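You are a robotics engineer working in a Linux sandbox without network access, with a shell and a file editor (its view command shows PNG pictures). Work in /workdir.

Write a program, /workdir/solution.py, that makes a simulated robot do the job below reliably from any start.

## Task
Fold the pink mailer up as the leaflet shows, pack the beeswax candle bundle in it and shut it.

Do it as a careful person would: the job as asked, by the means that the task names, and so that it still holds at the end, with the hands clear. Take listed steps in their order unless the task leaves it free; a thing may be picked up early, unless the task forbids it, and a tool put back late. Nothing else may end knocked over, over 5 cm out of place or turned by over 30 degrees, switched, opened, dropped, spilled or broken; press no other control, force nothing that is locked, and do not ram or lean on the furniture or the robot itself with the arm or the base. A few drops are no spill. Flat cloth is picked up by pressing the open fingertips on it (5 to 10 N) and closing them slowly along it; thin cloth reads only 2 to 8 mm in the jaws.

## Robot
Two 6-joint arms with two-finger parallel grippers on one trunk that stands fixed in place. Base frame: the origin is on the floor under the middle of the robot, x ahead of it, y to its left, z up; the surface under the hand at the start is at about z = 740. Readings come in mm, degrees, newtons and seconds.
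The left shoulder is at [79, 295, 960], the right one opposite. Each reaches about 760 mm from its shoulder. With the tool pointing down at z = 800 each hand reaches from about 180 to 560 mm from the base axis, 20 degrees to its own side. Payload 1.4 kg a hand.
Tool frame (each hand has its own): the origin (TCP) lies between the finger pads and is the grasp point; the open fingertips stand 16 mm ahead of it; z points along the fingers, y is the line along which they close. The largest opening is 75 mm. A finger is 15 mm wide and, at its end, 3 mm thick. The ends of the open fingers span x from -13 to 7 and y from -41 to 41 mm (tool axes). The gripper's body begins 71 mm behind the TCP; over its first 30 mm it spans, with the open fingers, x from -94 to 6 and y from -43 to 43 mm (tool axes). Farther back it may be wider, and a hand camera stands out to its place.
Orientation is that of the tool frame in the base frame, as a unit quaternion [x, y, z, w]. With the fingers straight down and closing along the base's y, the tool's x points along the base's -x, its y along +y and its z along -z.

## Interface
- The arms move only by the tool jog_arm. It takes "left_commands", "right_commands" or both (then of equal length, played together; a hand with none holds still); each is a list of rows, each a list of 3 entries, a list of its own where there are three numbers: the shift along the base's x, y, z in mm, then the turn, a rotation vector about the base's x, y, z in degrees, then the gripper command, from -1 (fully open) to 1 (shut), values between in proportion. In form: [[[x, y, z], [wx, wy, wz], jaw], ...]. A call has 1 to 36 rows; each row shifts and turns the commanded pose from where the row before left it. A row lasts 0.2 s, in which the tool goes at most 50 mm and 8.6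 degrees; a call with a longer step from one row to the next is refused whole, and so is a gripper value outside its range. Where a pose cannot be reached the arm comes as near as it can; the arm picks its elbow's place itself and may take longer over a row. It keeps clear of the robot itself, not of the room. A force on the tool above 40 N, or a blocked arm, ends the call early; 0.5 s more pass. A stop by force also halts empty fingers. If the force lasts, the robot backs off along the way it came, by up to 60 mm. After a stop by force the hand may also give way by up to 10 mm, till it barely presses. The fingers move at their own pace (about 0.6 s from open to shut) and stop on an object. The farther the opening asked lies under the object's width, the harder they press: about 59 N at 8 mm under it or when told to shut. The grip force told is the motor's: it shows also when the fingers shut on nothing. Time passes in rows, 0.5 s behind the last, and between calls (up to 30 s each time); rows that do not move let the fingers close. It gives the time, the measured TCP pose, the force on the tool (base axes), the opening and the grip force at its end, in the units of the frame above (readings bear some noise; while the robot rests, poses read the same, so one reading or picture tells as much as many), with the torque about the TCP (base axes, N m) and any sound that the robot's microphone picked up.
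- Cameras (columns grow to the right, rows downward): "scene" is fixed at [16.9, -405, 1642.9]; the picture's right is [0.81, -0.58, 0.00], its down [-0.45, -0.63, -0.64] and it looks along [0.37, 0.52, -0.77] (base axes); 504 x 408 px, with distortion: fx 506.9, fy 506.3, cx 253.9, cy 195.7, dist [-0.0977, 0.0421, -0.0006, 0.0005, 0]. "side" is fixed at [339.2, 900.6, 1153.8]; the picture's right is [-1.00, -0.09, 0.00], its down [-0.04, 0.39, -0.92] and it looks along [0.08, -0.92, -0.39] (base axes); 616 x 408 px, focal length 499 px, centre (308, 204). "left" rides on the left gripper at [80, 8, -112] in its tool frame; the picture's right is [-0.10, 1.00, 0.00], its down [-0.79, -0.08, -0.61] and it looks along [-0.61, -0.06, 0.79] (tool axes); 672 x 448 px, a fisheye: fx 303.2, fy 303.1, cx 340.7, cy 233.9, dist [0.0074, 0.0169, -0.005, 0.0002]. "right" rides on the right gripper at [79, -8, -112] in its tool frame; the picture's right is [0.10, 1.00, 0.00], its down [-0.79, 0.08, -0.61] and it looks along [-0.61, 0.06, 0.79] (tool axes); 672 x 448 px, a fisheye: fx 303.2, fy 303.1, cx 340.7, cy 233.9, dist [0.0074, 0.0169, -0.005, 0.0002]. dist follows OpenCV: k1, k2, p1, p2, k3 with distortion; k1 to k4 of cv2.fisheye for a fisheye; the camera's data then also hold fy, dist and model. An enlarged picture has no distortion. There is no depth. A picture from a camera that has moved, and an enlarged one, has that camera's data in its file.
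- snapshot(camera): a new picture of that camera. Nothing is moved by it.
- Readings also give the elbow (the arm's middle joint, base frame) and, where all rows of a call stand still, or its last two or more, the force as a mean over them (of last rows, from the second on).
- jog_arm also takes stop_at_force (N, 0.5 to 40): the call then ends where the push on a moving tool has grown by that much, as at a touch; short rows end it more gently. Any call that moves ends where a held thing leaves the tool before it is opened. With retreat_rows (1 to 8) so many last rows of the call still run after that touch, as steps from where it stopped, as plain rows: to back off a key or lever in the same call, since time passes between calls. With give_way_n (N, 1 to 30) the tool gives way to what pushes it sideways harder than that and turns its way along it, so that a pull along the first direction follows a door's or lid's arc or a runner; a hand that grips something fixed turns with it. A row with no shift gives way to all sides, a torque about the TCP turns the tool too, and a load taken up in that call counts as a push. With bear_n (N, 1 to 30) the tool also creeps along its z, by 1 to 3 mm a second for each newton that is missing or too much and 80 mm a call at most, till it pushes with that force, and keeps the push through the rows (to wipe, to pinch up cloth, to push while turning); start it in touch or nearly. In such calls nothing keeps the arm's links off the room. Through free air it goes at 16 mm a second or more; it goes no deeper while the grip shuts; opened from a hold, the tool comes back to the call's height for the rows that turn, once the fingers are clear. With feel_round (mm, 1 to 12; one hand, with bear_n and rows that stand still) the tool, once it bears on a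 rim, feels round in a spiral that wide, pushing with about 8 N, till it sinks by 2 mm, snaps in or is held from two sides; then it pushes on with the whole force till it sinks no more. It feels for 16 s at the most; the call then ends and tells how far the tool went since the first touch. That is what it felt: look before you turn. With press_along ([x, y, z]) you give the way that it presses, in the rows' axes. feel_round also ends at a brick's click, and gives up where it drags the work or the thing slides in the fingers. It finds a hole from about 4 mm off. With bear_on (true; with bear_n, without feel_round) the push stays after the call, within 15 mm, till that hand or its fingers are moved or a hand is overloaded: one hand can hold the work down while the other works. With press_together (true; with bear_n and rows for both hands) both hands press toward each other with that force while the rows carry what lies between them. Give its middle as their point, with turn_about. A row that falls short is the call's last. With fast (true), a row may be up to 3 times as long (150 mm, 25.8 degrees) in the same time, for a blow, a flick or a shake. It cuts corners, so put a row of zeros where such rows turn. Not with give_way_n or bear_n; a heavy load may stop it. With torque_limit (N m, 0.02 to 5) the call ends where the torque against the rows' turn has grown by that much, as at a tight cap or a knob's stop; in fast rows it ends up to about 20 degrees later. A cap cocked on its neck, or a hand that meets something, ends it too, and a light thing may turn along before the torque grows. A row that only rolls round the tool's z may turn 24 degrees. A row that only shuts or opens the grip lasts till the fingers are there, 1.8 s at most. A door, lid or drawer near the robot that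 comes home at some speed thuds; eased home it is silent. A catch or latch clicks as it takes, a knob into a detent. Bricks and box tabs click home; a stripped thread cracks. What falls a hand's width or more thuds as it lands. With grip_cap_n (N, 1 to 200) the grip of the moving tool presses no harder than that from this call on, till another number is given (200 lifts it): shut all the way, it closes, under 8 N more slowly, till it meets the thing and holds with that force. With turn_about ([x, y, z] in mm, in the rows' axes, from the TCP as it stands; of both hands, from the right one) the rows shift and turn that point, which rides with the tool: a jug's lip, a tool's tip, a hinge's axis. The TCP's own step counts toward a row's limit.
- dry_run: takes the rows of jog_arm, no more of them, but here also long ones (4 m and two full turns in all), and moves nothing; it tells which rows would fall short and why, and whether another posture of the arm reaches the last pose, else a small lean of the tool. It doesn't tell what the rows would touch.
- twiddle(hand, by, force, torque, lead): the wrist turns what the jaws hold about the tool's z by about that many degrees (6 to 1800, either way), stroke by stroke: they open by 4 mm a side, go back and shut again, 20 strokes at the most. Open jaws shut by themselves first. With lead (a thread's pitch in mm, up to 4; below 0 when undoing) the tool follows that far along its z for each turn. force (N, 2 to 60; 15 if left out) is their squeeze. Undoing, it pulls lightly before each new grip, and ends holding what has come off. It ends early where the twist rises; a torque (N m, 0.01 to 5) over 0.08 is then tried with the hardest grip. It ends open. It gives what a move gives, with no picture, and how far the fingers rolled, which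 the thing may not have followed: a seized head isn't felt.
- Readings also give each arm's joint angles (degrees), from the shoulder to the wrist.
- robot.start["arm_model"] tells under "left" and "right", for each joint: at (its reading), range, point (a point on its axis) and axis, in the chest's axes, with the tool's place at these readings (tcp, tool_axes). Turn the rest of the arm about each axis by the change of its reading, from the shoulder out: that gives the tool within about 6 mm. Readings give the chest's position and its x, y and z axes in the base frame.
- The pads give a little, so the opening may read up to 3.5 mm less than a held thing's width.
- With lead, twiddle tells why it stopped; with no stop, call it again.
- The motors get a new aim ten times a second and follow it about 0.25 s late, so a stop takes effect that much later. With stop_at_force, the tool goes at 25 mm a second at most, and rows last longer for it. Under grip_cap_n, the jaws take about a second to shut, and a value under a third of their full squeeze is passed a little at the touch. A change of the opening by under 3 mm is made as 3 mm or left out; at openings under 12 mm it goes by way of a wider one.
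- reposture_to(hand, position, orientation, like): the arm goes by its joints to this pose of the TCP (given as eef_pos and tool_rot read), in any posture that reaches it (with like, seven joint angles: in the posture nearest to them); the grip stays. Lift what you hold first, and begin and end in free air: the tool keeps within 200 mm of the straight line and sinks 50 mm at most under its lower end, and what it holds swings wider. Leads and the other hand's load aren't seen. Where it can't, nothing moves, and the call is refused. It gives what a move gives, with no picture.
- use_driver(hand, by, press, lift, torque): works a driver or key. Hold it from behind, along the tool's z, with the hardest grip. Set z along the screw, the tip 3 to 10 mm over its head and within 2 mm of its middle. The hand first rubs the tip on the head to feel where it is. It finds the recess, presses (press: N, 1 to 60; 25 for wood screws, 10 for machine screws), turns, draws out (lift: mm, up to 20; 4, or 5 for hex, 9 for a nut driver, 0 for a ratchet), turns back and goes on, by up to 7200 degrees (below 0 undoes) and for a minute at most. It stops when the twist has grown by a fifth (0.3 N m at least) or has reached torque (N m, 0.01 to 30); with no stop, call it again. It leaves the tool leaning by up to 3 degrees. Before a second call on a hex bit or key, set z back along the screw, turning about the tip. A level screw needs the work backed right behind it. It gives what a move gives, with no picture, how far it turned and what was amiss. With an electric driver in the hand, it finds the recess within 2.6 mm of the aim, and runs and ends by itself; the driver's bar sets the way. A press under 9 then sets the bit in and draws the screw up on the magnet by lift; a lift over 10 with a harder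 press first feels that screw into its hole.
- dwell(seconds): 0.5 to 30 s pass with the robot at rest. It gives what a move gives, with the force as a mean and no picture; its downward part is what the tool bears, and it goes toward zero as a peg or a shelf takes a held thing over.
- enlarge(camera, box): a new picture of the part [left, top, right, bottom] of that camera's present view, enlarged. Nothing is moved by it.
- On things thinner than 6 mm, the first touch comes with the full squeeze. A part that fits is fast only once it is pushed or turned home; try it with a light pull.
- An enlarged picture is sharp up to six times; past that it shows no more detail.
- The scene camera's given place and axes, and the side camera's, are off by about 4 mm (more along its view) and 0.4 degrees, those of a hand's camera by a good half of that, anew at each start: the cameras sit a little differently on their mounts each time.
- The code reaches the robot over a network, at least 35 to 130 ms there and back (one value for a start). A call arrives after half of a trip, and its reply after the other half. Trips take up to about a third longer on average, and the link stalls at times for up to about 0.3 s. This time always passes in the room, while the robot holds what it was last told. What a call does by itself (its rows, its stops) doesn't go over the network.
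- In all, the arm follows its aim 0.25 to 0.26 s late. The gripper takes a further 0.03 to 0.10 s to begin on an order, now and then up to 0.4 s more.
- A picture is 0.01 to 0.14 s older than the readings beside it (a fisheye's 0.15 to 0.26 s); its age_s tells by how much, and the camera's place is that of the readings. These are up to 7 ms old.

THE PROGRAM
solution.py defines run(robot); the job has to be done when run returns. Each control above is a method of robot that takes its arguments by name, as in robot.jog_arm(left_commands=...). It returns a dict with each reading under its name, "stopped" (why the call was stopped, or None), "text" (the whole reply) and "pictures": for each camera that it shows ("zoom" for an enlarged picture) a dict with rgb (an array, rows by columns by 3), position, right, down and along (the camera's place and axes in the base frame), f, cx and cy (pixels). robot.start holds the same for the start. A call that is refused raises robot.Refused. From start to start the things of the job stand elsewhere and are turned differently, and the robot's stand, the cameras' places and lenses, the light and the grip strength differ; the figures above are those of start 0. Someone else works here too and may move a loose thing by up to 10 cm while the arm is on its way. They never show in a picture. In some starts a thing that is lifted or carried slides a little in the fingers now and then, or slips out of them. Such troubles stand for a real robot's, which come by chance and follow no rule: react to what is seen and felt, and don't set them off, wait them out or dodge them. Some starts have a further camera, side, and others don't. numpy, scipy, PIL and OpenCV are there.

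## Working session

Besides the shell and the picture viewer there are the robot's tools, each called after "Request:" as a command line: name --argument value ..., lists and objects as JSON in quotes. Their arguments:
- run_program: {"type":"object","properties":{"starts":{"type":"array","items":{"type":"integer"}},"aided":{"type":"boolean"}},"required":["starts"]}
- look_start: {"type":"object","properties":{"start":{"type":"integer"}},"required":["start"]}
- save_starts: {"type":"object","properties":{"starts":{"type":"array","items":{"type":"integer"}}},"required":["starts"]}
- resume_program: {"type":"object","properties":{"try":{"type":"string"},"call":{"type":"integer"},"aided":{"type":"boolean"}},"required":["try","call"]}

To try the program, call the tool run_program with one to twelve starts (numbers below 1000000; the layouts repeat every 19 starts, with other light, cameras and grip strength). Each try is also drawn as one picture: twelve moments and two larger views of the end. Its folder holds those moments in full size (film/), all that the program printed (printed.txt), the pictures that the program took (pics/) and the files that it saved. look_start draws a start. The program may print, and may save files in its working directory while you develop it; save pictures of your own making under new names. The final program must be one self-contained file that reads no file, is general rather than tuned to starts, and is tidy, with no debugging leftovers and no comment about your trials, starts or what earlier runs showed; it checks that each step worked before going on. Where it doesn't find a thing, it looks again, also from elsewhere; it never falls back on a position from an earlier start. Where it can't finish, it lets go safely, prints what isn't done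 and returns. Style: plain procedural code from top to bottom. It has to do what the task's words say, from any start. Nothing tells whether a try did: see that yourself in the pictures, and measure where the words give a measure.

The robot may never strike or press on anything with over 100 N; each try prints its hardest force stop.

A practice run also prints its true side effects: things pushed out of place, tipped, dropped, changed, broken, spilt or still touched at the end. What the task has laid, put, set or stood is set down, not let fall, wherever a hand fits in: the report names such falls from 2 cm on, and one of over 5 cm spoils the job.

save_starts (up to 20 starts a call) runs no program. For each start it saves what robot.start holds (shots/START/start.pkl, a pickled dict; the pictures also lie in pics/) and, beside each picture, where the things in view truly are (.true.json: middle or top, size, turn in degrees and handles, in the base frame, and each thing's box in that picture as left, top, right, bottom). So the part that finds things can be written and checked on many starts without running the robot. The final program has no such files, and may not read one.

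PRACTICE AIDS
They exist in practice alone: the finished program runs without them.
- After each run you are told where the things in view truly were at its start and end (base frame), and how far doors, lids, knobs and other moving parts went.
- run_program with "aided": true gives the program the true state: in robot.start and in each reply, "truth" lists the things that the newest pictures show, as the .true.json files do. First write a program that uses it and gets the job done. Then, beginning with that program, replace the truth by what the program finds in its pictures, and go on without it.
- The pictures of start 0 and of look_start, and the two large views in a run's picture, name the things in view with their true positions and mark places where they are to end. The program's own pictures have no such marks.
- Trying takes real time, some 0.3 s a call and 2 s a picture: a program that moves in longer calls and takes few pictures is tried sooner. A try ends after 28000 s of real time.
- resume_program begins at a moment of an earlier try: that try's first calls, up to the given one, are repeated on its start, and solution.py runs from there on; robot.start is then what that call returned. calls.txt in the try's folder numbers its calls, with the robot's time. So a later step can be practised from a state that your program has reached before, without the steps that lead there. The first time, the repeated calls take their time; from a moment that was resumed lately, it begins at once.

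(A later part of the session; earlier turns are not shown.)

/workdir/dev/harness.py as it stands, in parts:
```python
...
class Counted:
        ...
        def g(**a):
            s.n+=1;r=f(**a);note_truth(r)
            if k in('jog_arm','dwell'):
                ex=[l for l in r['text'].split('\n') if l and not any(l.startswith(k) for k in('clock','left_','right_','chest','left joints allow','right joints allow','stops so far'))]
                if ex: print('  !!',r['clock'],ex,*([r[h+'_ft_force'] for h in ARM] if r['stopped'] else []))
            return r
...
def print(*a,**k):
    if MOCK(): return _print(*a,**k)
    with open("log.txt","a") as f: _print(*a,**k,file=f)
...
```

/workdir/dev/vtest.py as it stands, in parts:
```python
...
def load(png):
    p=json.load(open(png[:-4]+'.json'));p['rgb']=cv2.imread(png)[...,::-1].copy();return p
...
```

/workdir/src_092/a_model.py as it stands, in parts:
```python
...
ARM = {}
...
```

```bash
cd /workdir && awk '/== turn_mailer/{f=1} f' runs/093_start2/log.txt | grep -vE '^e\[|^hold' | sed -E 's/ (r|l)(t|i)=-?0\??(\/-?[0-9])?//g' | cut -c1-150 | head -90
```

```text
== turn_mailer call 342
[664] right back ear: ba=85 lbe=-27 rbe=35/-10
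[666] right back ear: ba=85 lbe=-27 rbe=70/-10
[667] right back ear: ba=85 lbe=-27 rbe=113/-10
[668] right back ear: ba=83 lbe=-27 rbe=145/-10
which [139. 140.  95.  96.]
  see 65 r ri 1/7(4)
  see 66 r ri 1/7(4)
[687] right front ear: fr=88 lfe=-12 rfe=19/-12
[688] right front ear: fr=88 lfe=-12 rfe=49/-12
[690] right front ear: fr=86 lfe=-12 rfe=103/-12
[691] right front ear: fr=81/88 lfe=-12 rfe=150/-12
which [145. 144. 123. 129.]
  see 67 r ri 1/7(4)
[700] end: fr=81 ba=83 lfe=-12 tu=3? lbe=-27 ri=1/7 rt=1/-4 | box [-5  6  1] 1
== ears1 call 370
  see 68 r ri 1/7(4)
[727] left back ear: ba=85 lbe=27/-26 rbe=84
[729] left back ear: ba=85 lbe=70/-26 rbe=84
[730] left back ear: ba=84 lbe=34/-26 rbe=84
[731] left back ear: ba=81 lbe=25/-26 rbe=84
which [66. 70. 94. 92.]
[749] left back ear: ba=80 lbe=60/27 rbe=84
[750] left back ear: ba=80 lbe=37/27 rbe=84
[752] left back ear: ba=80 lbe=34/27 rbe=84
[753] left back ear: ba=79 lbe=25 rbe=84
which [ 74.  79.  97. 100.]
[771] left back ear: ba=78 lbe=58/27 rbe=84
[772] left back ear: ba=78 lbe=83/27 rbe=84
[774] left back ear: ba=78 lbe=109/27 rbe=84
[775] left back ear: ba=78 lbe=144/27 rbe=84
which [130. 130.  83.  85.]
  see 75 l ri 1/7(5)
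[794] left front ear: fr=82 lfe=20/-12 rfe=87
[795] left front ear: fr=87/82 lfe=50/-12 rfe=87
[797] left front ear: fr=84 lfe=108/-12 rfe=87
[798] left front ear: fr=81 lfe=152/-12 rfe=87
which [140. 137. 114. 120.]
  see 77 l ri 1/7(5)
[816] squared: fr=88/81 lfe=88 rfe=87
  see 78 l ri 1/7(5)
  see 79 l ri 1/7(5)
[826] squared: ba=92/76 lbe=83 rbe=84 lw=8/2
  see 80 l ri 1/7(6)
[829] end: tu=2 ri=1/7 rt=1/-4 | box [-2  7  1] 1
== fold_ears call 433
[847] lift: lo=70/1 lt=21/-3 li=7/2 ri=1?/6 rt=1/-5
  see 82 l rt 1/-5(5)
  see 83 l rt 1/-5(5)
[865] over: fr=88 lo=88/34 ba=87 lfe=89 lt=80/6 lbe=89/84 rbe=84 li=12/4 rfe=87 ri=1?/7 rt=1/-5
[867] 80: lo=79/34 lt=94/6 li=10/4 ri=1?/7 rt=1/-5
[869] 65: lo=77/34 lt=95/6 li=10/4 ri=1?/7 rt=1/-5
[871] 50: lo=64/34 lt=100/6 li=7 ri=1?/7 rt=1/-5
[873] 38: lo=63/34 lt=101/6 li=7 ri=1?/7 rt=1/-5
[874] 27: lo=60/34 lt=102/6 li=7 ri=1?/7 rt=1/-5
[883] up: fr=88 lo=90/34 ba=87 lfe=90 lt=96/6 lbe=90/84 rbe=84 li=5 rfe=87 ri=1?/7 rt=1/-5
  !! 887.4 ['stopped in row 2 (left hand): the force on the tool passed its limit at 40 N (the readings are from after the stop); the commanded pose i
locking the left wall: a move ended early: stopped in row 2 (left hand): the force on the tool passed its limit at 40 N (the readings are from after t
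[887] trouble: lo=88/34 lt=98/6 tu=2? lbe=89/84 li=50/4 ri=1?/7 rt=1/-5 | box [-3  7  1] 0
  see 84 l li 28/17(19) rt 1/-6(5)
  see 85 r rt 1/-6(5)
  see 86 r rt 1/-6(5)
  see 87 l rt 1/-5(5)
[938] top: fr=88 lo=90/49 ba=86 lfe=89 lt=99/58 lbe=89/84 rbe=84 li=50/33 rfe=87 ri=1?/7 rt=1/-5
[944] deep: fr=86 lo=90/49 ba=86 lfe=90 lt=98/58 lbe=90/84 rbe=84 li=59/33 rfe=87 ri=1?/7 rt=1/-5
  !! 945.5 ['stopped in row 3 (left hand): the held thing left the tool; the commanded pose is now the measured one'] [-0.3, 0.4, 2.2] [-2.2, -4.5, 6.
  !! 949.1 ['stopped in row 3 (left hand): the held thing left the tool; the commanded pose is now the measured one'] [-1.9, -0.2, 3.6] [-2.4, -2.2, 6
  !! 952.5 ['stopped in row 3 (left hand): the held thing left the tool; the commanded pose is now the measured one'] [-1.6, 1.3, 2.4] [-2.9, -2.8, 6.
[956] squeezed: lo=90/49 lt=69/58 li=111/33 ri=1?/7 rt=1/-5
[958] dragged: lo=90/49 lt=70/58 li=108/33 ri=1?/7 rt=1/-5
[960] dragged: lo=90/49 lt=70/58 li=108/33 ri=1?/7 rt=1/-5
which [144.  72.]
  see 88 l lfe 90/74(1) lbe 90/76(2) lt 70/84(9) li 108/98(10) rt 1/-5(5)
[967] seated: fr=86 lo=90/86 ba=86 lfe=90/74 lt=70/84 lbe=90/76 rbe=84 li=108/98 rfe=87 ri=1?/7 rt=1/-5
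[974] 6: lo=90/86 lt=70/84 li=108/98 ri=1?/7 rt=1/-5
[975] 15: lo=90/86 lt=70/84 li=108/98 ri=1?/7 rt=1/-5
  see 89 l lbe 90/75(1) lt 70/90(8) li 108/98(9)
  !! 989.4 ['stopped in row 1 (left hand): the held thing left the tool; the commanded pose is now the measured one'] [0.7, 0.9, 2.7] [-1.3, -3.1, 6.8
[996] top: fr=86 lo=87 ba=86 lfe=89/84 lt=73/90 lbe=89/75 rbe=84 li=79/98 rfe=87 ri=1?/8 rt=1/-5
[1001] deep: fr=82/88 lo=90 ba=86 lfe=93/84 lt=73/90 lbe=90/75 rbe=84 li=86/98 rfe=87 ri=1?/8 rt=1/-5
  !! 1002.4 ['stopped in row 2 (left hand): the held thing left the tool; the commanded pose is now the measured one'] [-0.2, 0.4, 2.0] [-1.9, -3.8, 6
  !! 1005.9 ['stopped in row 3 (left hand): the held thing left the tool; the commanded pose is now the measured one'] [-0.1, 0.8, 1.8] [-2.0, -3.9, 6
  !! 1009.3 ['stopped in row 3 (left hand): the held thing left the tool; the commanded pose is now the measured one'] [-0.2, 0.7, 1.4] [-2.1, -2.9, 7
[1013] squeezed: lo=90 lt=68/90 li=112/98 ri=1?/8 rt=1/-5
[1015] dragged: lo=90 lt=70/90 li=108/98 ri=1?/8 rt=1/-5
[1017] dragged: lo=90 lt=70/90 li=108/98 ri=1?/8 rt=1/-5
which [72. 18.]
  see 90 l lfe 90/77(1) lbe 90/77(1) lt 70/82(11) li 108/99(11)
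[1024] seated: fr=82 lo=90 ba=86 lfe=90/77 lt=70/82 lbe=90/77 rbe=84 li=108/99 rfe=87 ri=1?/7 rt=1/-5
[1030] 6: lo=90 lt=70/82 li=108/99 ri=1?/7 rt=1/-5
```

```bash
cd /workdir && for d in runs/092_start* runs/093_start*; do echo "$(basename $d)"; grep -E '\] (squeezed|dragged|seated|6|15):|heard|^e\[' $d/log.txt | grep -A1 -E '\] (seated|6|15):|heard' | grep -v '^--' | python3 -c "
import sys,re
o=''
for l in sys.stdin:
    if 'heard' in l: o+=' CLICK'*l.count('click')
    elif l.startswith('e['):
        m=re.match(r'e\[(.*?)\].*F\[(.*?)\]',l); o+=' e(%s)F(%s)'%(' '.join('%.0f'%float(x) for x in m[1].split()),' '.join(m[2].split()))
    elif re.search(r'\] (seated|6|15):',l):
        tag=re.search(r'\] (\w+):',l)[1]
        if tag=='seated': o+='\n  '
        keep=('fr','ba') if tag=='seated' else ()
        o+=' |'+tag+' '+' '.join(k+'='+v for k,v in re.findall(r'(\w+)=(-?\d+)',l) if k in keep or (k[1:] in('t','i') and abs(int(v))>20))
print(o[:1000])
"; done
```

```text
092_start0

092_start14

   |seated fr=75 ba=78 lt=29 li=44 e(-1 3 1)F(-0 -0 -3)
   |seated fr=81 ba=74 lt=25 li=47 |6 lt=25 li=47 e(-7 -8 -12)F(1 1 3)
   |seated fr=80 ba=74 lt=25 li=48 |6 lt=25 li=48 e(-10 -17 -18)F(0 -1 2)
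   |seated fr=70 ba=74 lt=25 li=48 |6 lt=25 li=48 e(-11 -17 -16)F(1 0 2)
   |seated fr=70 ba=74 lt=25 li=48 |6 lt=25 li=48 e(-9 -18 -15)F(0 -1 2)
092_start15

   |seated ba=65 fr=82 li=68 lt=26 e(-4 -1 -2)F(-3 -1 -3)
   |seated ba=70 fr=80 li=55 |6 li=55 e(-9 -13 -12)F(-0 -1 3)
   |seated ba=70 fr=71 li=55 e(-9 -10 -9)F(-1 1 3)
   |seated ba=70 fr=71 li=55 e(-4 2 0)F(-0 1 6)
   |seated ba=62 fr=71 li=55
092_start17

   |seated lt=71 li=107 ba=83 fr=83 CLICK CLICK |6 lt=80 li=99 e(-2 -4 -0)F(1 -1 8) CLICK CLICK e(2 -10 -12)F(-1 -0 14)
   |seated lt=82 li=98 ba=89 fr=89 ri=97 rt=82 |6 lt=82 li=98 ri=97 rt=82 e(1 -4 -0)F(-0 -1 8)
   |seated lt=81 li=98 ba=90 fr=89 ri=94 rt=85 |6 lt=81 li=98 ri=94 rt=85 e(2 -4 -1)F(0 -2 9)
   |seated lt=81 li=98 ba=90 fr=89 ri=94 rt=85 |6 lt=80 li=98 ri=94 rt=85 e(3 -4 -2)F(1 -2 10)
   |seated lt=80 li=99 ba=90 fr=89 ri=94 rt=85 |6 lt=80 li=99 ri=94 rt=85 e(3 -5 -1)F(2 -3 12)
   |seated lt=80 li=99 ba=90 fr=89 ri=94 rt=85 |6 lt=80 li=99 ri=94 rt=85 e(2 -3 -0)F(0 -2 10)
   |seated lt=80 li=100 ba=90 fr=89 ri=93 rt=86 |6 lt=80 li=100 ri=93 rt=86 e(2 -3 -0)F(-1 -2 9)
092_start2

092_start6

   |seated fr=81 ba=81 lt=44 li=72 e(-4 -4 -14)F(-1 4 -2)
   |seated fr=81 ba=81 lt=44 li=72 e(-4 0 -3)F(-0 3 -3)
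   |seated fr=82 ba=81 lt=44 li=72
092_start7

092_start9

093_start0
 CLICK CLICK
   |seated lt=81 li=98 ba=88 fr=88 |6 lt=81 li=98 e(-2 -8 0)F(-1 -2 11) |15 lt=86 li=94 e(-3 -8 -2)F(-1 -2 21)
   |seated lt=86 li=94 ba=88 fr=89 rt=70 ri=108 |6 lt=86 li=94 rt=70 ri=108 e(2 -6 -1)F(1 -1 12) |15 lt=86 li=94 rt=70 ri=107 e(4 -6 -2)F(1 -2 20) CLICK CLICK
   |seated lt=86 li=94 ba=89 fr=89 rt=81 ri=98 |6 lt=86 li=94 rt=82 ri=98 e(2 -4 -2)F(0 -1 9) |15 lt=86 li=94 rt=87 ri=94 e(4 -5 -4)F(0 -2 19)
093_start1

   |seated lt=70 li=109 ba=86 fr=87 |6 lt=70 li=109 e(2 -4 1)F(-1 -1 11) |15 lt=70 li=109 e(0 -6 -1)F(-1 -2 21)
   |seated lt=70 li=108 ba=86 fr=82 |6 lt=70 li=108 e(-3 -5 0)F(-1 -1 12) |15 lt=70 li=108 e(-3 -7 -1)F(-2 -2 20)
   |seated lt=70 li=109 ba=86 fr=82 |6 lt=70 li=109 e(-3 -5 0)F(-1 -2 12) |15 lt=70 li=109 e(-3 -7 -2)F(-2 -2 22)
   |seated lt=70 li=107 ba=85 fr=83 |6 lt=70 li=107 e(-3 -6 -0)F(-1 -3 14) |15 lt=70 li=107 e(-4 -7 -1)F(-3 -2 22)
   |seated lt=78 li=101 ba=85 fr=83 CLICK CLICK |6 lt=81 li=98 e(-1 -5 -1)F(-1 -1 10) |15 lt=85 li=95 e(-2 -8 -4)F(-1 -2 20)
   |seated lt=85 li=95 ba=88 fr=88 |6 lt=85 li=95 e(19 -13 -18)F(2 1 3) |15 lt=85 li=95 e(34 -35 -40)F(1 -1 2)
   |seated lt=85 li=94 ba=89 fr=83 e(-2 -0 -2)F(3 5 0)
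   |seated lt=85 li=94 ba=88 fr=89 |6 lt=85 li=94 e(6 -9 -11)F(-1 -2 4) |15 lt=85 li=94 e(8 -8 -14)F(-1 1 12)
   |seated lt=85 li=94 ba=88 fr=88 |6 lt=85 li=94 e(6 -11 -11)F(-1 0 5) |15 lt=85 li=94 e(8 -10 -14)F(0 2 10)
   |seated lt=85 li=94 ba=88 fr=8
093_start14

093_start15

093_start2

   |seated fr=86 ba=86 lt=70 li=108 |6 lt=70 li=108 e(-0 -6 1)F(-1 -2 12) |15 lt=70 li=108 e(-1 -7 -0)F(-1 -3 20)
   |seated fr=82 ba=86 lt=70 li=108 |6 lt=70 li=108 e(-0 -4 2)F(-1 -2 12) |15 lt=70 li=108 e(-2 -4 0)F(-1 -3 22)
   |seated fr=82 ba=86 lt=70 li=109 |6 lt=70 li=109 e(-3 -4 1)F(-2 -2 12) |15 lt=70 li=109 e(-3 -5 -0)F(-2 -2 23)
   |seated fr=82 ba=86 lt=70 li=107 |6 lt=70 li=107 e(-2 -4 1)F(-2 -1 13) |15 lt=70 li=107 e(-3 -5 -0)F(-2 -1 23)
   |seated fr=82 ba=86 lt=70 li=108 |6 lt=70 li=108 e(-2 -4 1)F(-1 -2 13) |15 lt=70 li=108 e(-3 -5 0)F(-2 -2 22)
   |seated fr=82 ba=85 lt=70 li=108 |6 lt=70 li=108 e(-2 -4 2)F(-2 -2 12) |15 lt=70 li=108 e(-3 -4 1)F(-2 -2 22)
   |seated fr=82 ba=85 lt=70 li=109 |6 lt=70 li=109 e(-1 -3 2)F(-1 -2 12) |15 lt=70 li=109 e(-2 -4 0)F(-2 -4 22)
   |seated fr=82 ba=85 lt=70 li=108 |6 lt=70 li=108 e(-2 -4 2)F(-1 -2 11) |15 lt=70 li=108 e(-3 -4 0)F(-2 -3 23)
093_start4

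   |seated fr=86 ba=86 lt=70 li=109 |6 lt=70 li=109 e(-2 -5 0)F(-1 -2 11) |15 lt=70 li=108 e(-4 -6 -1)F(-1 -3 21)
   |seated fr=82 ba=85 lt=70 li=108 |6 lt=70 li=108 e(-2 -1 0)F(-2 -2 11) |15 lt=70 li=108 e(-3 -3 -2)F(-1 -1 20) CLICK CLICK
   |seated fr=88 ba=88 lt=81 li=98 |6 lt=83 li=97 e(-2 -6 -2)F(-2 -2 13) |15 lt=85 li=96 e(-4 -7 -4)F(-2 -3 22)
   |seated ri=109 rt=69 fr=91 ba=88 lt=84 li=95 |6 ri=109 rt=70 lt=84 li=95 e(-0 -2 2)F(3 -3 14) |15 ri=109 rt=70 lt=84 li=95 e(1 -4 -0)F(1 -3 20) CLICK CLICK
   |seated ri=99 rt=80 fr=89 ba=89 lt=84 li=95 |6 ri=99 rt=81 lt=84 li=95 e(3 -6 -1)F(0 -2 11) |15 ri=96 rt=84 lt=84 li=95 e(3 -8 -2)F(2 -2 21)
093_start7

093_start9
 CLICK CLICK
   |seated fr=88 ba=88 lt=82 li=97 |6 lt=82 li=97 e(-7 -9 -1)F(-0 -1 8) |15 lt=86 li=94 e(-8 -10 -2)F(-2 -1 17) CLICK CLICK
   |seated fr=89 ba=89 lt=86 rt=80 li=94 ri=99 |6 lt=86 rt=81 li=94 ri=98 e(2 -7 0)F(0 -2 10) |15 lt=86 rt=86 li=94 ri=94 e(3 -8 -2)F(1 -2 20)
```

```bash
cd /workdir && for d in runs/093_start{0,4,9} runs/092_start17; do echo "$(basename $d)"; awk '/\] deep:/{f=1} /\] seated:/{f=0;print "SEP"} f' $d/log.txt | python3 -c "
import sys,re
o=''
for l in sys.stdin:
    if l.startswith('SEP'): print('  ',o);o=''
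    elif 'heard' in l: o+=' CLICK'*l.count('click')
    elif 'held thing' in l: o+=' ~'
    elif l.startswith('e['):
        m=re.match(r'e\[(.*?)\].*?F\[(.*?)\] w(\S+) g(\S+)',l); o+=' e(%s)F(%s)w%s'%(' '.join('%.0f'%float(x) for x in m[1].split()),' '.join(m[2].split()),m[3])
    elif re.search(r'^\[\d+\] (\w+):',l):
        tag=re.search(r'\] (\w+):',l)[1]
        kv=dict(re.findall(r'(\w+)=(-?\d+)',l))
        s='r' if abs(int(kv.get('ri',0)))>20 else 'l'
        o+=' |'+tag[:2]+' '+'/'.join(kv.get(s+k,'-') for k in 'oti')
" | head -5; done
```

```text
093_start0
    |de 89/97/62 e(2 -3 0)F(-7 -2 7)w28.1 ~ ~ |sq 90/70/110 e(-0 -2 -1)F(3 5 0)w8.7 |dr 90/78/103 e(-4 -3 0)F(1 -2 0)w18.0 CLICK CLICK |dr 90/80/100 e(-6 -4 -1)F(3 -1 8)w18.0
    |de 89/98/60 e(-2 -2 2)F(6 -2 8)w27.3 ~ |sq 90/68/112 e(0 0 1)F(-1 1 0)w8.7 |dr 90/70/108 e(6 -0 2)F(1 -3 1)w18.0 |dr 90/70/108 e(7 -2 -2)F(-2 0 4)w18.0
    |de 88/76/89 e(6 -11 -2)F(6 -3 8)w27.8 ~ |sq 90/72/108 e(4 -7 -3)F(-2 2 -2)w8.7 CLICK CLICK |dr 90/81/100 e(6 -5 -2)F(-0 -1 0)w18.0 |dr 90/81/100 e(8 -6 -4)F(-3 -1 8)w18.0
093_start4
    |de 90/84/76 e(3 -1 1)F(-6 -1 4)w28.1 |sq 90/69/111 e(-0 1 -1)F(2 3 -1)w8.6 |dr 90/70/109 e(-2 -0 1)F(1 -3 -0)w18.0 |dr 90/70/109 e(-4 -1 -2)F(4 -1 6)w18.0
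    |de 88/74/86 e(-1 -17 -2)F(-7 -7 12)w28.8 ~ |sq 90/67/113 e(-2 -2 -1)F(3 3 -4)w8.6 |dr 90/70/108 e(-2 -2 -2)F(0 -4 1)w18.0 |dr 90/70/108 e(-4 -3 -4)F(4 -2 8)w18.0
    |de 90/73/88 e(1 -17 -3)F(-9 -6 9)w26.4 ~ |sq 90/75/106 e(-2 2 -2)F(2 2 -0)w8.6 |dr 90/78/102 e(-3 1 -1)F(1 -3 -1)w18.0 CLICK CLICK |dr 90/81/100 e(-5 -0 -4)F(3 -1 6)w18.2
    |de 90/90/70 e(-3 -5 2)F(7 -2 7)w26.9 ~ ~ |sq 90/69/111 e(1 -0 1)F(-2 0 0)w8.6 |dr 90/69/109 e(1 -3 0)F(-0 -2 -0)w18.0 |dr 90/69/109 e(2 -4 -2)F(-3 -2 8)w18.0
    |de 89/78/90 e(6 -12 -1)F(8 -5 11)w27.1 |sq 90/68/112 e(3 -7 -2)F(-4 2 0)w8.6 |dr 90/78/103 e(5 -7 -3)F(-1 -4 2)w18.0 CLICK CLICK |dr 90/80/100 e(6 -9 -4)F(-2 -3 9)w18.0
093_start9
    |de 90/99/57 e(1 8 10)F(-8 -1 5)w26.6 ~ ~ |sq 90/71/109 e(-2 9 9)F(2 3 6)w8.7 |dr 90/77/103 e(-4 7 8)F(-0 -2 0)w17.9 CLICK CLICK |dr 90/81/100 e(-6 5 3)F(2 -1 6)w18.2
    |de 90/83/77 e(-2 -2 1)F(7 -2 4)w26.9 ~ ~ ~ |sq 90/75/106 e(2 -0 0)F(-2 1 -1)w8.7 CLICK CLICK |dr 90/80/100 e(3 -0 1)F(-1 -3 -0)w18.2 |dr 90/80/100 e(4 -3 -2)F(-4 -2 5)w18.2
092_start17
    |de 88/79/83 e(-0 -12 0)F(-9 -5 12)w28.4 |sq 90/69/111 e(-2 -5 -0)F(-1 -2 -5)w8.6 |dr 90/72/109 e(-6 -6 -2)F(5 -2 8)w18.4
    |de 88/79/83 e(-0 -10 -0)F(8 -5 12)w28.1 |tr 90/68/112 |ov 90/76/103 e(0 1 -1)F(3 -3 1)w65.9 CLICK CLICK |to 90/81/98 e(2 -10 -12)F(-1 -0 14)w17.6 |de 90/82/97 e(2 -11 -1)F(8 -5 11)w27.7 |sq 90/82/98 e(3 -5 -0)F(2 -2 -5)w8.6 |dr 90/82/98 e(9 -5 -4)F(-5 -4 10)w18.4
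    |de 90/86/93 e(0 -10 -1)F(9 -4 11)w27.4 |sq 90/86/95 e(4 -4 -2)F(2 -4 -5)w8.6 |dr 90/85/95 e(8 -6 -3)F(-4 -2 8)w18.4
    |de 90/86/93 e(0 -9 -1)F(10 -5 10)w27.0 |sq 90/86/94 e(4 -4 -2)F(2 -4 -4)w8.6 |dr 90/85/95 e(8 -6 -4)F(-4 -3 8)w18.4
    |de 90/85/94 e(-0 -10 -1)F(9 -4 10)w26.6 |sq 90/86/95 e(4 -4 -1)F(2 -5 -3)w8.6 |dr 90/85/95 e(8 -5 -3)F(-5 -2 8)w18.4
```

```bash
cd /workdir; grep -h -i -E 'tab|slot' shots/0/pics/*scene*.true.json | head; python3 - <<'E'
import json,glob
f=glob.glob('/workdir/shots/0/pics/*scene*.true.json')[0]
for t in json.load(open(f)):
    if 'inner' in t['name'] or t['name']=='pink mailer': print(t)
E
```

```text
  File "<stdin>", line 4, in <module>
TypeError: string indices must be integers, not 'str'
```

```bash
cd /workdir && grep -A1 'left back ear' runs/093_start2/log.txt | grep -v '^--' | cut -c1-110 | head -26; grep '887.4' runs/093_start2/log.txt | cut -c150-400; grep -B3 -A1 '\[883\]' runs/093_start2/log.txt | cut -c1-140; for s in 0 1 4 9; do grep -c 'left back ear' runs/093_start$s/log.txt; done;  grep -A1 'left back ear' runs/093_start4/log.txt | grep -v '^--' | cut -c1-110 | head -8
```

```text
[727] left back ear: ba=85 lbe=27/-26 rbe=84
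e[-0.8 -9.5 -3.8] r[-2.8 -0.4 -0.6] F[-1 6 -2] w0.0 g39
[729] left back ear: ba=85 lbe=70/-26 rbe=84
e[ 1.2 -17.1 -5.8] r[-4.5 -0.6 -1.9] F[-1 4 -3] w0.0 g39
[730] left back ear: ba=84 lbe=34/-26 rbe=84
e[ 5.4 -4.9 -1.5] r[-1.5 -1.1 -2.1] F[-1 2 -2] w0.0 g39
[731] left back ear: ba=81 lbe=25/-26 rbe=84
e[3.8 7.9 9.4] r[ 1.1 -1.2 -0.8] F[-1 -3 3] w0.0 g39
[749] left back ear: ba=80 lbe=60/27 rbe=84
e[ 0.5 -13.2 -6.2] r[-3.7 -0.5 -1.2] F[-1 4 -3] w0.0 g39
[750] left back ear: ba=80 lbe=37/27 rbe=84
e[ 5.1 -9.3 -4.6] r[-2.7 -1.3 -2 ] F[-0 3 -4] w0.0 g38
[752] left back ear: ba=80 lbe=34/27 rbe=84
e[ 3.4 -1.2 1 ] r[-0.6 -1.3 -1.3] F[-2 -2 2] w0.0 g39
[753] left back ear: ba=79 lbe=25 rbe=84
e[2.3 6.7 9.2] r[ 1.2 -1.3 -0.6] F[-3 -3 2] w0.0 g38
[771] left back ear: ba=78 lbe=58/27 rbe=84
e[ 0.5 -11.1 -6.6] r[-3.5 -0.3 -1 ] F[-0 4 -3] w0.0 g39
[772] left back ear: ba=78 lbe=83/27 rbe=84
e[ 1.6 -7.9 -5.8] r[-3 -0.7 -1.4] F[-1 2 -3] w0.0 g38
[774] left back ear: ba=78 lbe=109/27 rbe=84
e[ 0.8 -1.9 -1.7] r[-1.1 -0.7 -0.9] F[-2 -1 0] w0.0 g39
[775] left back ear: ba=78 lbe=144/27 rbe=84
e[2 5.8 9.4] r[ 1 -1 -0.3] F[-2 -4 3] w0.0 g38
is now the measured one'] [-0.4, -1.4, 2.9] [-2.0, -2.6, 6.3]
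e[8.5 0.4 6.4] r[ 0.6 -2.5 -0.5] F[ 2 -5 10] w52.3 g3
[874] 27: lo=60/34 lt=102/6 li=7 ri=1?/7 rt=1/-5
e[12.4 1.2 10.6] r[ 0.1 -4 -0.7] F[ 4 -4 12] w52.3 g4
[883] up: fr=88 lo=90/34 ba=87 lfe=90 lt=96/6 lbe=90/84 rbe=84 li=5 rfe=87 ri=1?/7 rt=1/-5
e[-3.6 -0.3 -1.2] r[0.2 0.6 1.3] F[-1 2 -0] w33.1 g1
4
8
4
4
[618] left back ear: rbe=83 ba=87/76 lbe=21/-8
e[-0.2 -2  1 ] r[-0.5 -0.3 -0.3] F[-2 6 -1] w0.0 g39
[619] left back ear: rbe=83 ba=87/76 lbe=66/-8
e[ 0.6 -6.6 -0.2] r[-1.6 -0.5 -0.9] F[-1 4 -4] w0.0 g40
[620] left back ear: rbe=83 ba=82/76 lbe=107/-8
e[1.9 4.3 5.8] r[ 1.2 -0.8 -0.5] F[-2 1 0] w0.0 g40
[622] left back ear: rbe=83 ba=79 lbe=139/-8
e[-2.7 2.1 0.6] r[0.9 0.1 0.2] F[-2 -3 3] w0.0 g39
```

```bash
cd /workdir && for s in 0 9 4; do echo "== $s"; awk '/== side2/{f=1} f' runs/093_start$s/log.txt | grep -v '^hold' | sed -E 's/ (r|l)(t|i|o|fe|be)=[0-9?\/]+//g; s/ r\[[^]]*\]//; s/ w0.0 g[0-9]+//' | cut -c1-130 | head -42; done
```

```text
== 0
== side2 call 566
  see 94 r lfe 90/73(3) lt 86/72(6)
[1137] right wing: lid=6/1 rw=13/1
e[0.2 0.3 1.4] F[ 2 6 -1] [-0.7 -0.2 -0.4 -0.5  1.5 -0.3]
  !! 1137.9 ['the left forearm leant on something, up to 5 N']
  !! 1138.8 ['the left forearm leant on something, up to 5 N']
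  !! 1139.9 ['the left forearm leant on something, up to 4 N']
  !! 1140.7 ['the left forearm leant on something, up to 5 N']
  !! 1141.6 ['the left forearm leant on something, up to 5 N']
[1142] right wing: lid=6?/1 rw=52/1
e[3.8 6.1 0.4] F[ 5 5 -1] [ 0.5 -0.   0.7  0.8 -0.7 -0.2]
  !! 1142.6 ['the left forearm leant on something, up to 4 N']
[1146] right wing: rw=120/1
e[1.5 4.9 4.7] F[ 3 -3 2] [-0.1  0.4 -0.   0.6  0.6 -0.5]
[1150] right wing: lid=-4/1 rw=147/1
e[ 3.4 -1.6 -2.4] F[ 3 -6 1] [ 0.4  0.6 -0.2  0.9 -0.7 -0.5]
  see 95 r lfe 90/73(4) lt 86/72(6)
  see 96 r lfe 90/73(4) lt 86/73(6)
[1173] gripped: tu=12/4 rw=87
e[-0.9 -2.3 1.6] F[ 1 -6 -1] w2.0 g60
[1177] leant: lid=-8/-1 tu=58/4 rw=87
e[-0.4 -1.6 1.5] F[-1 1 1] w2.0 g59
[1181] back: ba=84/89 lid=-38/-1 tu=97/4 rw=87 | box [5 2 1] 0
e[0.4 1.6 4.5] F[ 1 -8 3] w2.0 g59
  see 97 r lfe 90/73(4) lt 86/73(6)
  see 98 r lfe 90/73(4) lt 86/63(4)
  see 99 l lfe 90/75(2)
[1231] left wing: lw=13/2 lid=-10?/-21
e[-1.1 -3.6 -2.3] F[-2 7 -3] [ 0.2 -0.  -0.2 -2.   1.2  0.8]
[1236] left wing: lw=42/2 lid=-2/-21
e[-0.4 6.1 5 ] F[-3 6 -3] [ 0.4  0.2  0.2 -0.3  1.2  0.5]
[1240] left wing: lw=52/2 lid=6/-21
e[-7.6 11.4 1.4] F[-11 -3  6] [ 2.1  0.9  0.4  3.6 -2.7 -0.5]
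[1245] left wing: lw=58/2 lid=7/-21
e[-10.2 11.4  3.7] F[-12 -3  4] [ 2.1  1.1  0.6  6.  -6.9 -1. ]
SEE FAILED 100 left [21. 89.]
SEE FAILED 101 left [55. 60.]
  see 102 s lfe 90/75(12) lt 86/61(13) rfe 90/83(4) rw 87/45(2) ro 89/107(6) ri 93/99(13)
  see 103 l lt 86/72(10) li 94/116(10) rw 87/45(1) ro 89/100(5) ri 93/99(13)
SEE FAILED 104 left [72. 26.]
  see 105 l lt 86/72(16) li 94/116(15) rfe 90/57(3) rw 87/45(12) ro 90/79(2) rt 86/55(5) ri 93/112(16)
turning the mailer: something is in the way of the left arm
== 9
== side2 call 517
  see 86 r lfe 90/76(2) lbe 89/77(2) lt 86/73(6)
  !! 1046.4 ['the left forearm leant on something, up to 4 N']
  !! 1047.2 ['the left forearm leant on something, up to 6 N']
[1047] right wing: rw=15/1 lid=4/0
e[0.7 1.6 0.4] F[ 1 7 -1] [-0.3 -0.6  0.5 -0.8  0.9  0.2]
  !! 1048.0 ['the left forearm leant on something, up to 4 N']
[1051] right wing: rw=75/1 lid=5?/0
e[ 0.3 -4.5 -4 ] F[ 5 4 -1] [ 0.3 -0.7  0.7  0.7 -0.7  0.1]
[1056] right wing: rw=119/1
e[1.2 0.5 1.1] F[ 4 -3 2] [-0.2 -0.3  0.   0.6 -0.  -0. ]
[1060] right wing: rw=150/1 lid=-5/0
e[ 3  0.1 -3.2] F[ 3 -5 1] [ 0.2  0.4  0.5  1.  -1.5 -0.3]
  see 87 r tu -5/2(2) lfe 90/76(3) lbe 89/77(3) lt 86/73(6)
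  see 88 r lfe 90/76(3) lbe 90/77(3) lt 86/73(6)
[1082] gripped: rw=88 tu=10/0 lw=1
e[-2.3 -0.2 0.8] F[ 0 -3 -0] w2.0 g54
[1086] leant: rw=88 lid=-8/-2 tu=58/0 lw=1
e[-1.9 -1  1.6] F[-1 0 1] w2.2 g55
[1089] back: rw=88 ba=84/89 lid=-37/-2 tu=96/0 lw=1 | box [-2  6  1] 0
e[-0.7 1.3 5.2] F[ 2 -9 3] w2.2 g55
  see 89 r lfe 90/76(3) lbe 89/77(3) lt 86/74(6)
  see 90 r lfe 90/76(3) lt 86/61(4)
  see 91 l lfe 90/80(1)
[1137] left wing: lid=-7?/-21 lw=13/2
e[-1.1 -3.1 -2.5] F[-3 6 -3] [ 0.2  0.  -0.4 -1.8  0.5  0.8]
[1141] left wing: lid=6/-21 lw=35/2
e[0.9 4.5 5.4] F[-3 6 -0] [ 0.4  0.8  0.6  1.   1.5 -0. ]
[1145] left wing: lid=7/-21 lw=52/2
e[-11.2 11.1 -0.5] F[-13 -2  6] [ 2.1  1.4  0.8  4.4 -3.9 -0.6]
[1149] left wing: lid=9/-21 lw=57/2
e[-12.5 13.6  2.7] F[-13 -2  5] [ 2.1  1.   1.   6.  -6.9 -0.6]
SEE FAILED 92 left [61. 73.]
SEE FAILED 93 left [73. 75.]
  see 94 s lfe 90/76(2) lw 32/85(3) lt 86/63(13) rfe 90/83(1) rbe 90/82(2) rw 88/74(2) ri 93/99(11)
SEE FAILED 95 left [102.  78.]
[1159] end: rw=88/74 ba=91/85 lid=2/-3 tu=52?/62 lw=32/85 | box [-5  0  1] 1
== fold_lid_flaps call 594
bundle [ 380.9 -348.7] 179 True (397.0, -345.0, 757.0, -1.0)
bundle grip 51.0
SEE FAILED 96 right [51. 82.]
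SEE FAILED 97 right [63. 57.]
== 4
== side2 call 545
  see 87 r lfe 90/76(3) lbe 90/74(3) lt 84/74(6) li 95/112(7)
[1112] right wing: rw=97/80
e[-2.5 1.3 3.6] F[ 1 4 -2] [-0.4 -0.3  0.6  0.1  0.8 -0.3]
[1117] right wing: rw=117/80
e[0.2 4.1 4 ] F[ 3 -0 0] [-0.3  0.2  0.9  2.   0.9 -0.3]
[1121] right wing: rw=132/80
e[ 1.6 -1.3 -2.8] F[ 3 -4 2] [-0.   0.2  0.1  2.8 -0.1 -0.6]
[1125] right wing: lid=-4 rw=151/80
e[ 1.9 -0.5 -2.7] F[ 3 -6 2] [ 0.4  0.3 -0.1 -0.  -1.4 -0.6]
  see 88 r lfe 90/76(3) lbe 90/74(3) lt 84/75(6) li 95/112(7)
  see 89 r lfe 90/76(3) lbe 90/74(3) lt 84/75(6) li 95/112(7)
[1147] gripped: lid=-0/-3 tu=14/6 rw=87
e[-1.1 -2.8 -1.4] F[ 2 -6 1] w2.2 g51
[1151] leant: lid=-7/-3 tu=56/6 rw=87
e[-0.2 -1.7 0.6] F[-3 1 1] w2.2 g51
[1155] back: ba=84/90 lid=-34/-3 tu=96/6 rw=87 | box [ 5 -1  1] 1
e[-0.1 1.6 4.6] F[-0 -7 3] w2.2 g51
  see 90 r lfe 90/76(4) lbe 90/74(4) lt 84/76(6) li 95/111(7)
  see 91 l lfe 90/76(4) lt 84/76(6) li 95/111(7) rt 84/91(9)
e[-2.4 -4.1 -7.5] F[5 5 0] w2.2 g51
[1194] carried: lid=-17 tu=50? rw=87 | box [ 14 -22   3] 0
e[-0 -1.9 -7 ] F[6 5 0] w2.2 g51
  see 92 l lfe 90/76(4) lt 84/76(6) li 95/111(7) rt 84/94(9)
  see 93 r lfe 90/76(4) lt 84/65(5) li 95/119(6) rfe 90/83(1) rt 84/95(9)
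  see 94 l lfe 90/83(1) li 95/123(4) rfe 90/83(1) rt 84/95(9)
[1228] left wing: lid=-4?/-20 lw=13/2
e[ 0.2 -3.8 -1.7] F[-3 6 -2] [ 0.1 -0.9 -0.5 -0.9  1.2  0.4]
[1232] left wing: lid=2/-20 lw=38/2
e[1.2 5.9 5.4] F[-3 5 -1] [ 0.3 -0.4  0.2  1.5  2.4  0.1]
[1236] left wing: lid=3/-20 lw=53/2
e[-12.5 10.9  1.4] F[-13  1  6] [ 2.1  0.3  0.8  5.4 -3.7 -0.7]
[1241] left wing: lid=6/-20 lw=58/2
e[-13.2 13.1  2.6] F[-13 -2  7] [ 2.1  1.2  0.2  6.  -6.9 -1.2]
SEE FAILED 95 left [85. 56.]
SEE FAILED 96 left [71. 65.]
  see 97 s fr 90/74(2) lid 2/-5(4) lw 32/39(3) lt 84/61(10) li 95/124(9) rfe 90/83(12) rt 84/95(15)
SEE FAILED 98 left [101.  44.]
SEE FAILED 99 left [63. 37.]
  see 100 l ba 91/98(2) lid 2/-8(3) lo 90/82(3) li 95/125(12) rfe 90/83(17) rt 84/95(19)
[1318] left wing: lid=2?/-8 lw=59/34
e[2.6 0.1 0.6] F[-2 6 -1] [ 0.1 -0.6 -0.1  0.1  1.2  0.2]
```

```bash
cd /workdir && python3 - <<'E'
import pickle,glob,numpy as np
np.set_printoptions(precision=1,suppress=True,linewidth=200)
for s in (0,1,2,4,9):
  for ck in ('calibrate','ears1','fold_ears'):
    f=f'runs/093_start{s}/ck_{ck}.pkl'
    try: n,name,ARM,B,S=pickle.load(open(f,'rb'))
    except Exception as e: continue
    print(s,ck[:5],*[f"{h[0]} drag{ARM[h]['drag']} sag{ARM[h]['sag']}" for h in ARM])
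E
```

```text
0 calib l drag[-0.1  0.1  0.1 -0.   0.   0. ] sag[ 0.  0.  0. -0.  0.  0.] r drag[ 0.   0.1 -0.1  0.2 -0.1  0. ] sag[-0.1  0.  -0.   0.2  0.  -0.1]
0 ears1 l drag[ 0.  -0.  -0.  -0.2 -0.   0.2] sag[ 0.  -0.4 -0.3  0.4 -0.5 -0.1] r drag[ 0.1 -0.8  0.2  1.2  0.1  0.9] sag[ 0.4 -0.5  0.6 -0.9 -0.3  0.6]
0 fold_ l drag[0.1 0.  0.2 0.4 0.3 0.3] sag[ 0.2 -0.6  0.2 -0.1 -0.1  0.3] r drag[-0.1 -0.4  0.2  0.8  0.3  0.8] sag[ 0.3 -0.2  0.4 -0.6 -0.4  0.4]
1 calib l drag[-0.1  0.   0.   0.   0.1 -0.1] sag[ 0.  0. -0.  0. -0. -0.] r drag[-0.   0.  -0.   0.1  0.  -0. ] sag[-0.  -0.1  0.2 -0.  -0.  -0.1]
1 ears1 l drag[-0.1  0.2  0.1 -0.4  0.3 -0.3] sag[ 0.1 -0.5 -0.3  0.2 -1.1 -0.3] r drag[-0.1  0.1  0.   0.1 -0.1 -0.3] sag[-0.  -0.  -0.2  0.2  0.2 -0. ]
1 fold_ l drag[ 0.2 -0.2  0.2  0.7  0.6  0.2] sag[ 0.4 -1.   0.7 -0.9 -0.3  0.5] r drag[-0.1  0.1  0.1  0.3 -0.1 -0.4] sag[-0.  -0.  -0.1  0.1  0.1  0. ]
2 calib l drag[ 0.  -0.  -0.1 -0.   0.2 -0. ] sag[-0.   0.   0.1  0.  -0.  -0.1] r drag[ 0.   0.1  0.1  0.3 -0.  -0.1] sag[ 0.  -0.   0.1  0.  -0.  -0. ]
2 ears1 l drag[-0.   0.1 -0.2 -0.5  0.2 -0.3] sag[ 0.  -0.  -0.7  0.4 -1.1 -0.7] r drag[-0.   0.1 -0.1  0.5 -0.2 -0.3] sag[-0.1 -0.  -0.2  0.3  0.1 -0.2]
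2 fold_ l drag[ 0.1 -0.3  0.   0.3  0.6  0.1] sag[ 0.5 -0.7  0.2 -0.8 -0.5  0.5] r drag[-0.   0.1 -0.1  0.5 -0.2 -0.2] sag[-0.1 -0.1 -0.1  0.2  0.  -0.1]
4 calib l drag[ 0.1 -0.1 -0.1  0.  -0.1 -0.1] sag[ 0.   0.  -0.  -0.   0.1  0.1] r drag[0.1 0.1 0.  0.  0.  0.1] sag[-0.   0.1 -0.   0.  -0.   0. ]
4 ears1 l drag[-0.1  0.2 -0.2  0.5 -0.  -0.3] sag[-0.1  0.4 -0.3 -0.2  0.1 -0.1] r drag[ 0.1 -0.  -0.1  0.3 -0.1  0.1] sag[-0.1  0.  -0.  -0.   0.   0. ]
4 fold_ l drag[ 0.1  0.1  0.2  0.1  0.  -0.2] sag[ 0.2  0.4 -0.6  0.   0.2  0.1] r drag[ 0.1 -0.  -0.2  0.1 -0.1  0.1] sag[-0.1  0.  -0.2  0.1  0.   0.1]
9 calib l drag[-0.1  0.1  0.1  0.1 -0.1  0.1] sag[-0.   0.1 -0.  -0.1 -0.  -0. ] r drag[0.  0.1 0.1 0.3 0.2 0.1] sag[-0.1  0.1 -0.1  0.1 -0.1 -0.1]
9 ears1 l drag[-0.1 -0.6 -0.4 -0.6 -1.1 -0.4] sag[ 0.1 -0.4 -0.3  0.4  0.2  0. ] r drag[ 0.  -0.1 -0.   0.2  0.1 -0. ] sag[ 0.   0.3 -0.4  0.1  0.  -0.1]
9 fold_ l drag[-0.1 -0.1 -0.7 -1.4 -0.4 -0.6] sag[-0.  -0.2 -1.2  1.4  0.3 -0.6] r drag[ 0.  -0.2  0.   0.3  0.1 -0.1] sag[ 0.   0.2 -0.3 -0.   0.1 -0. ]
```

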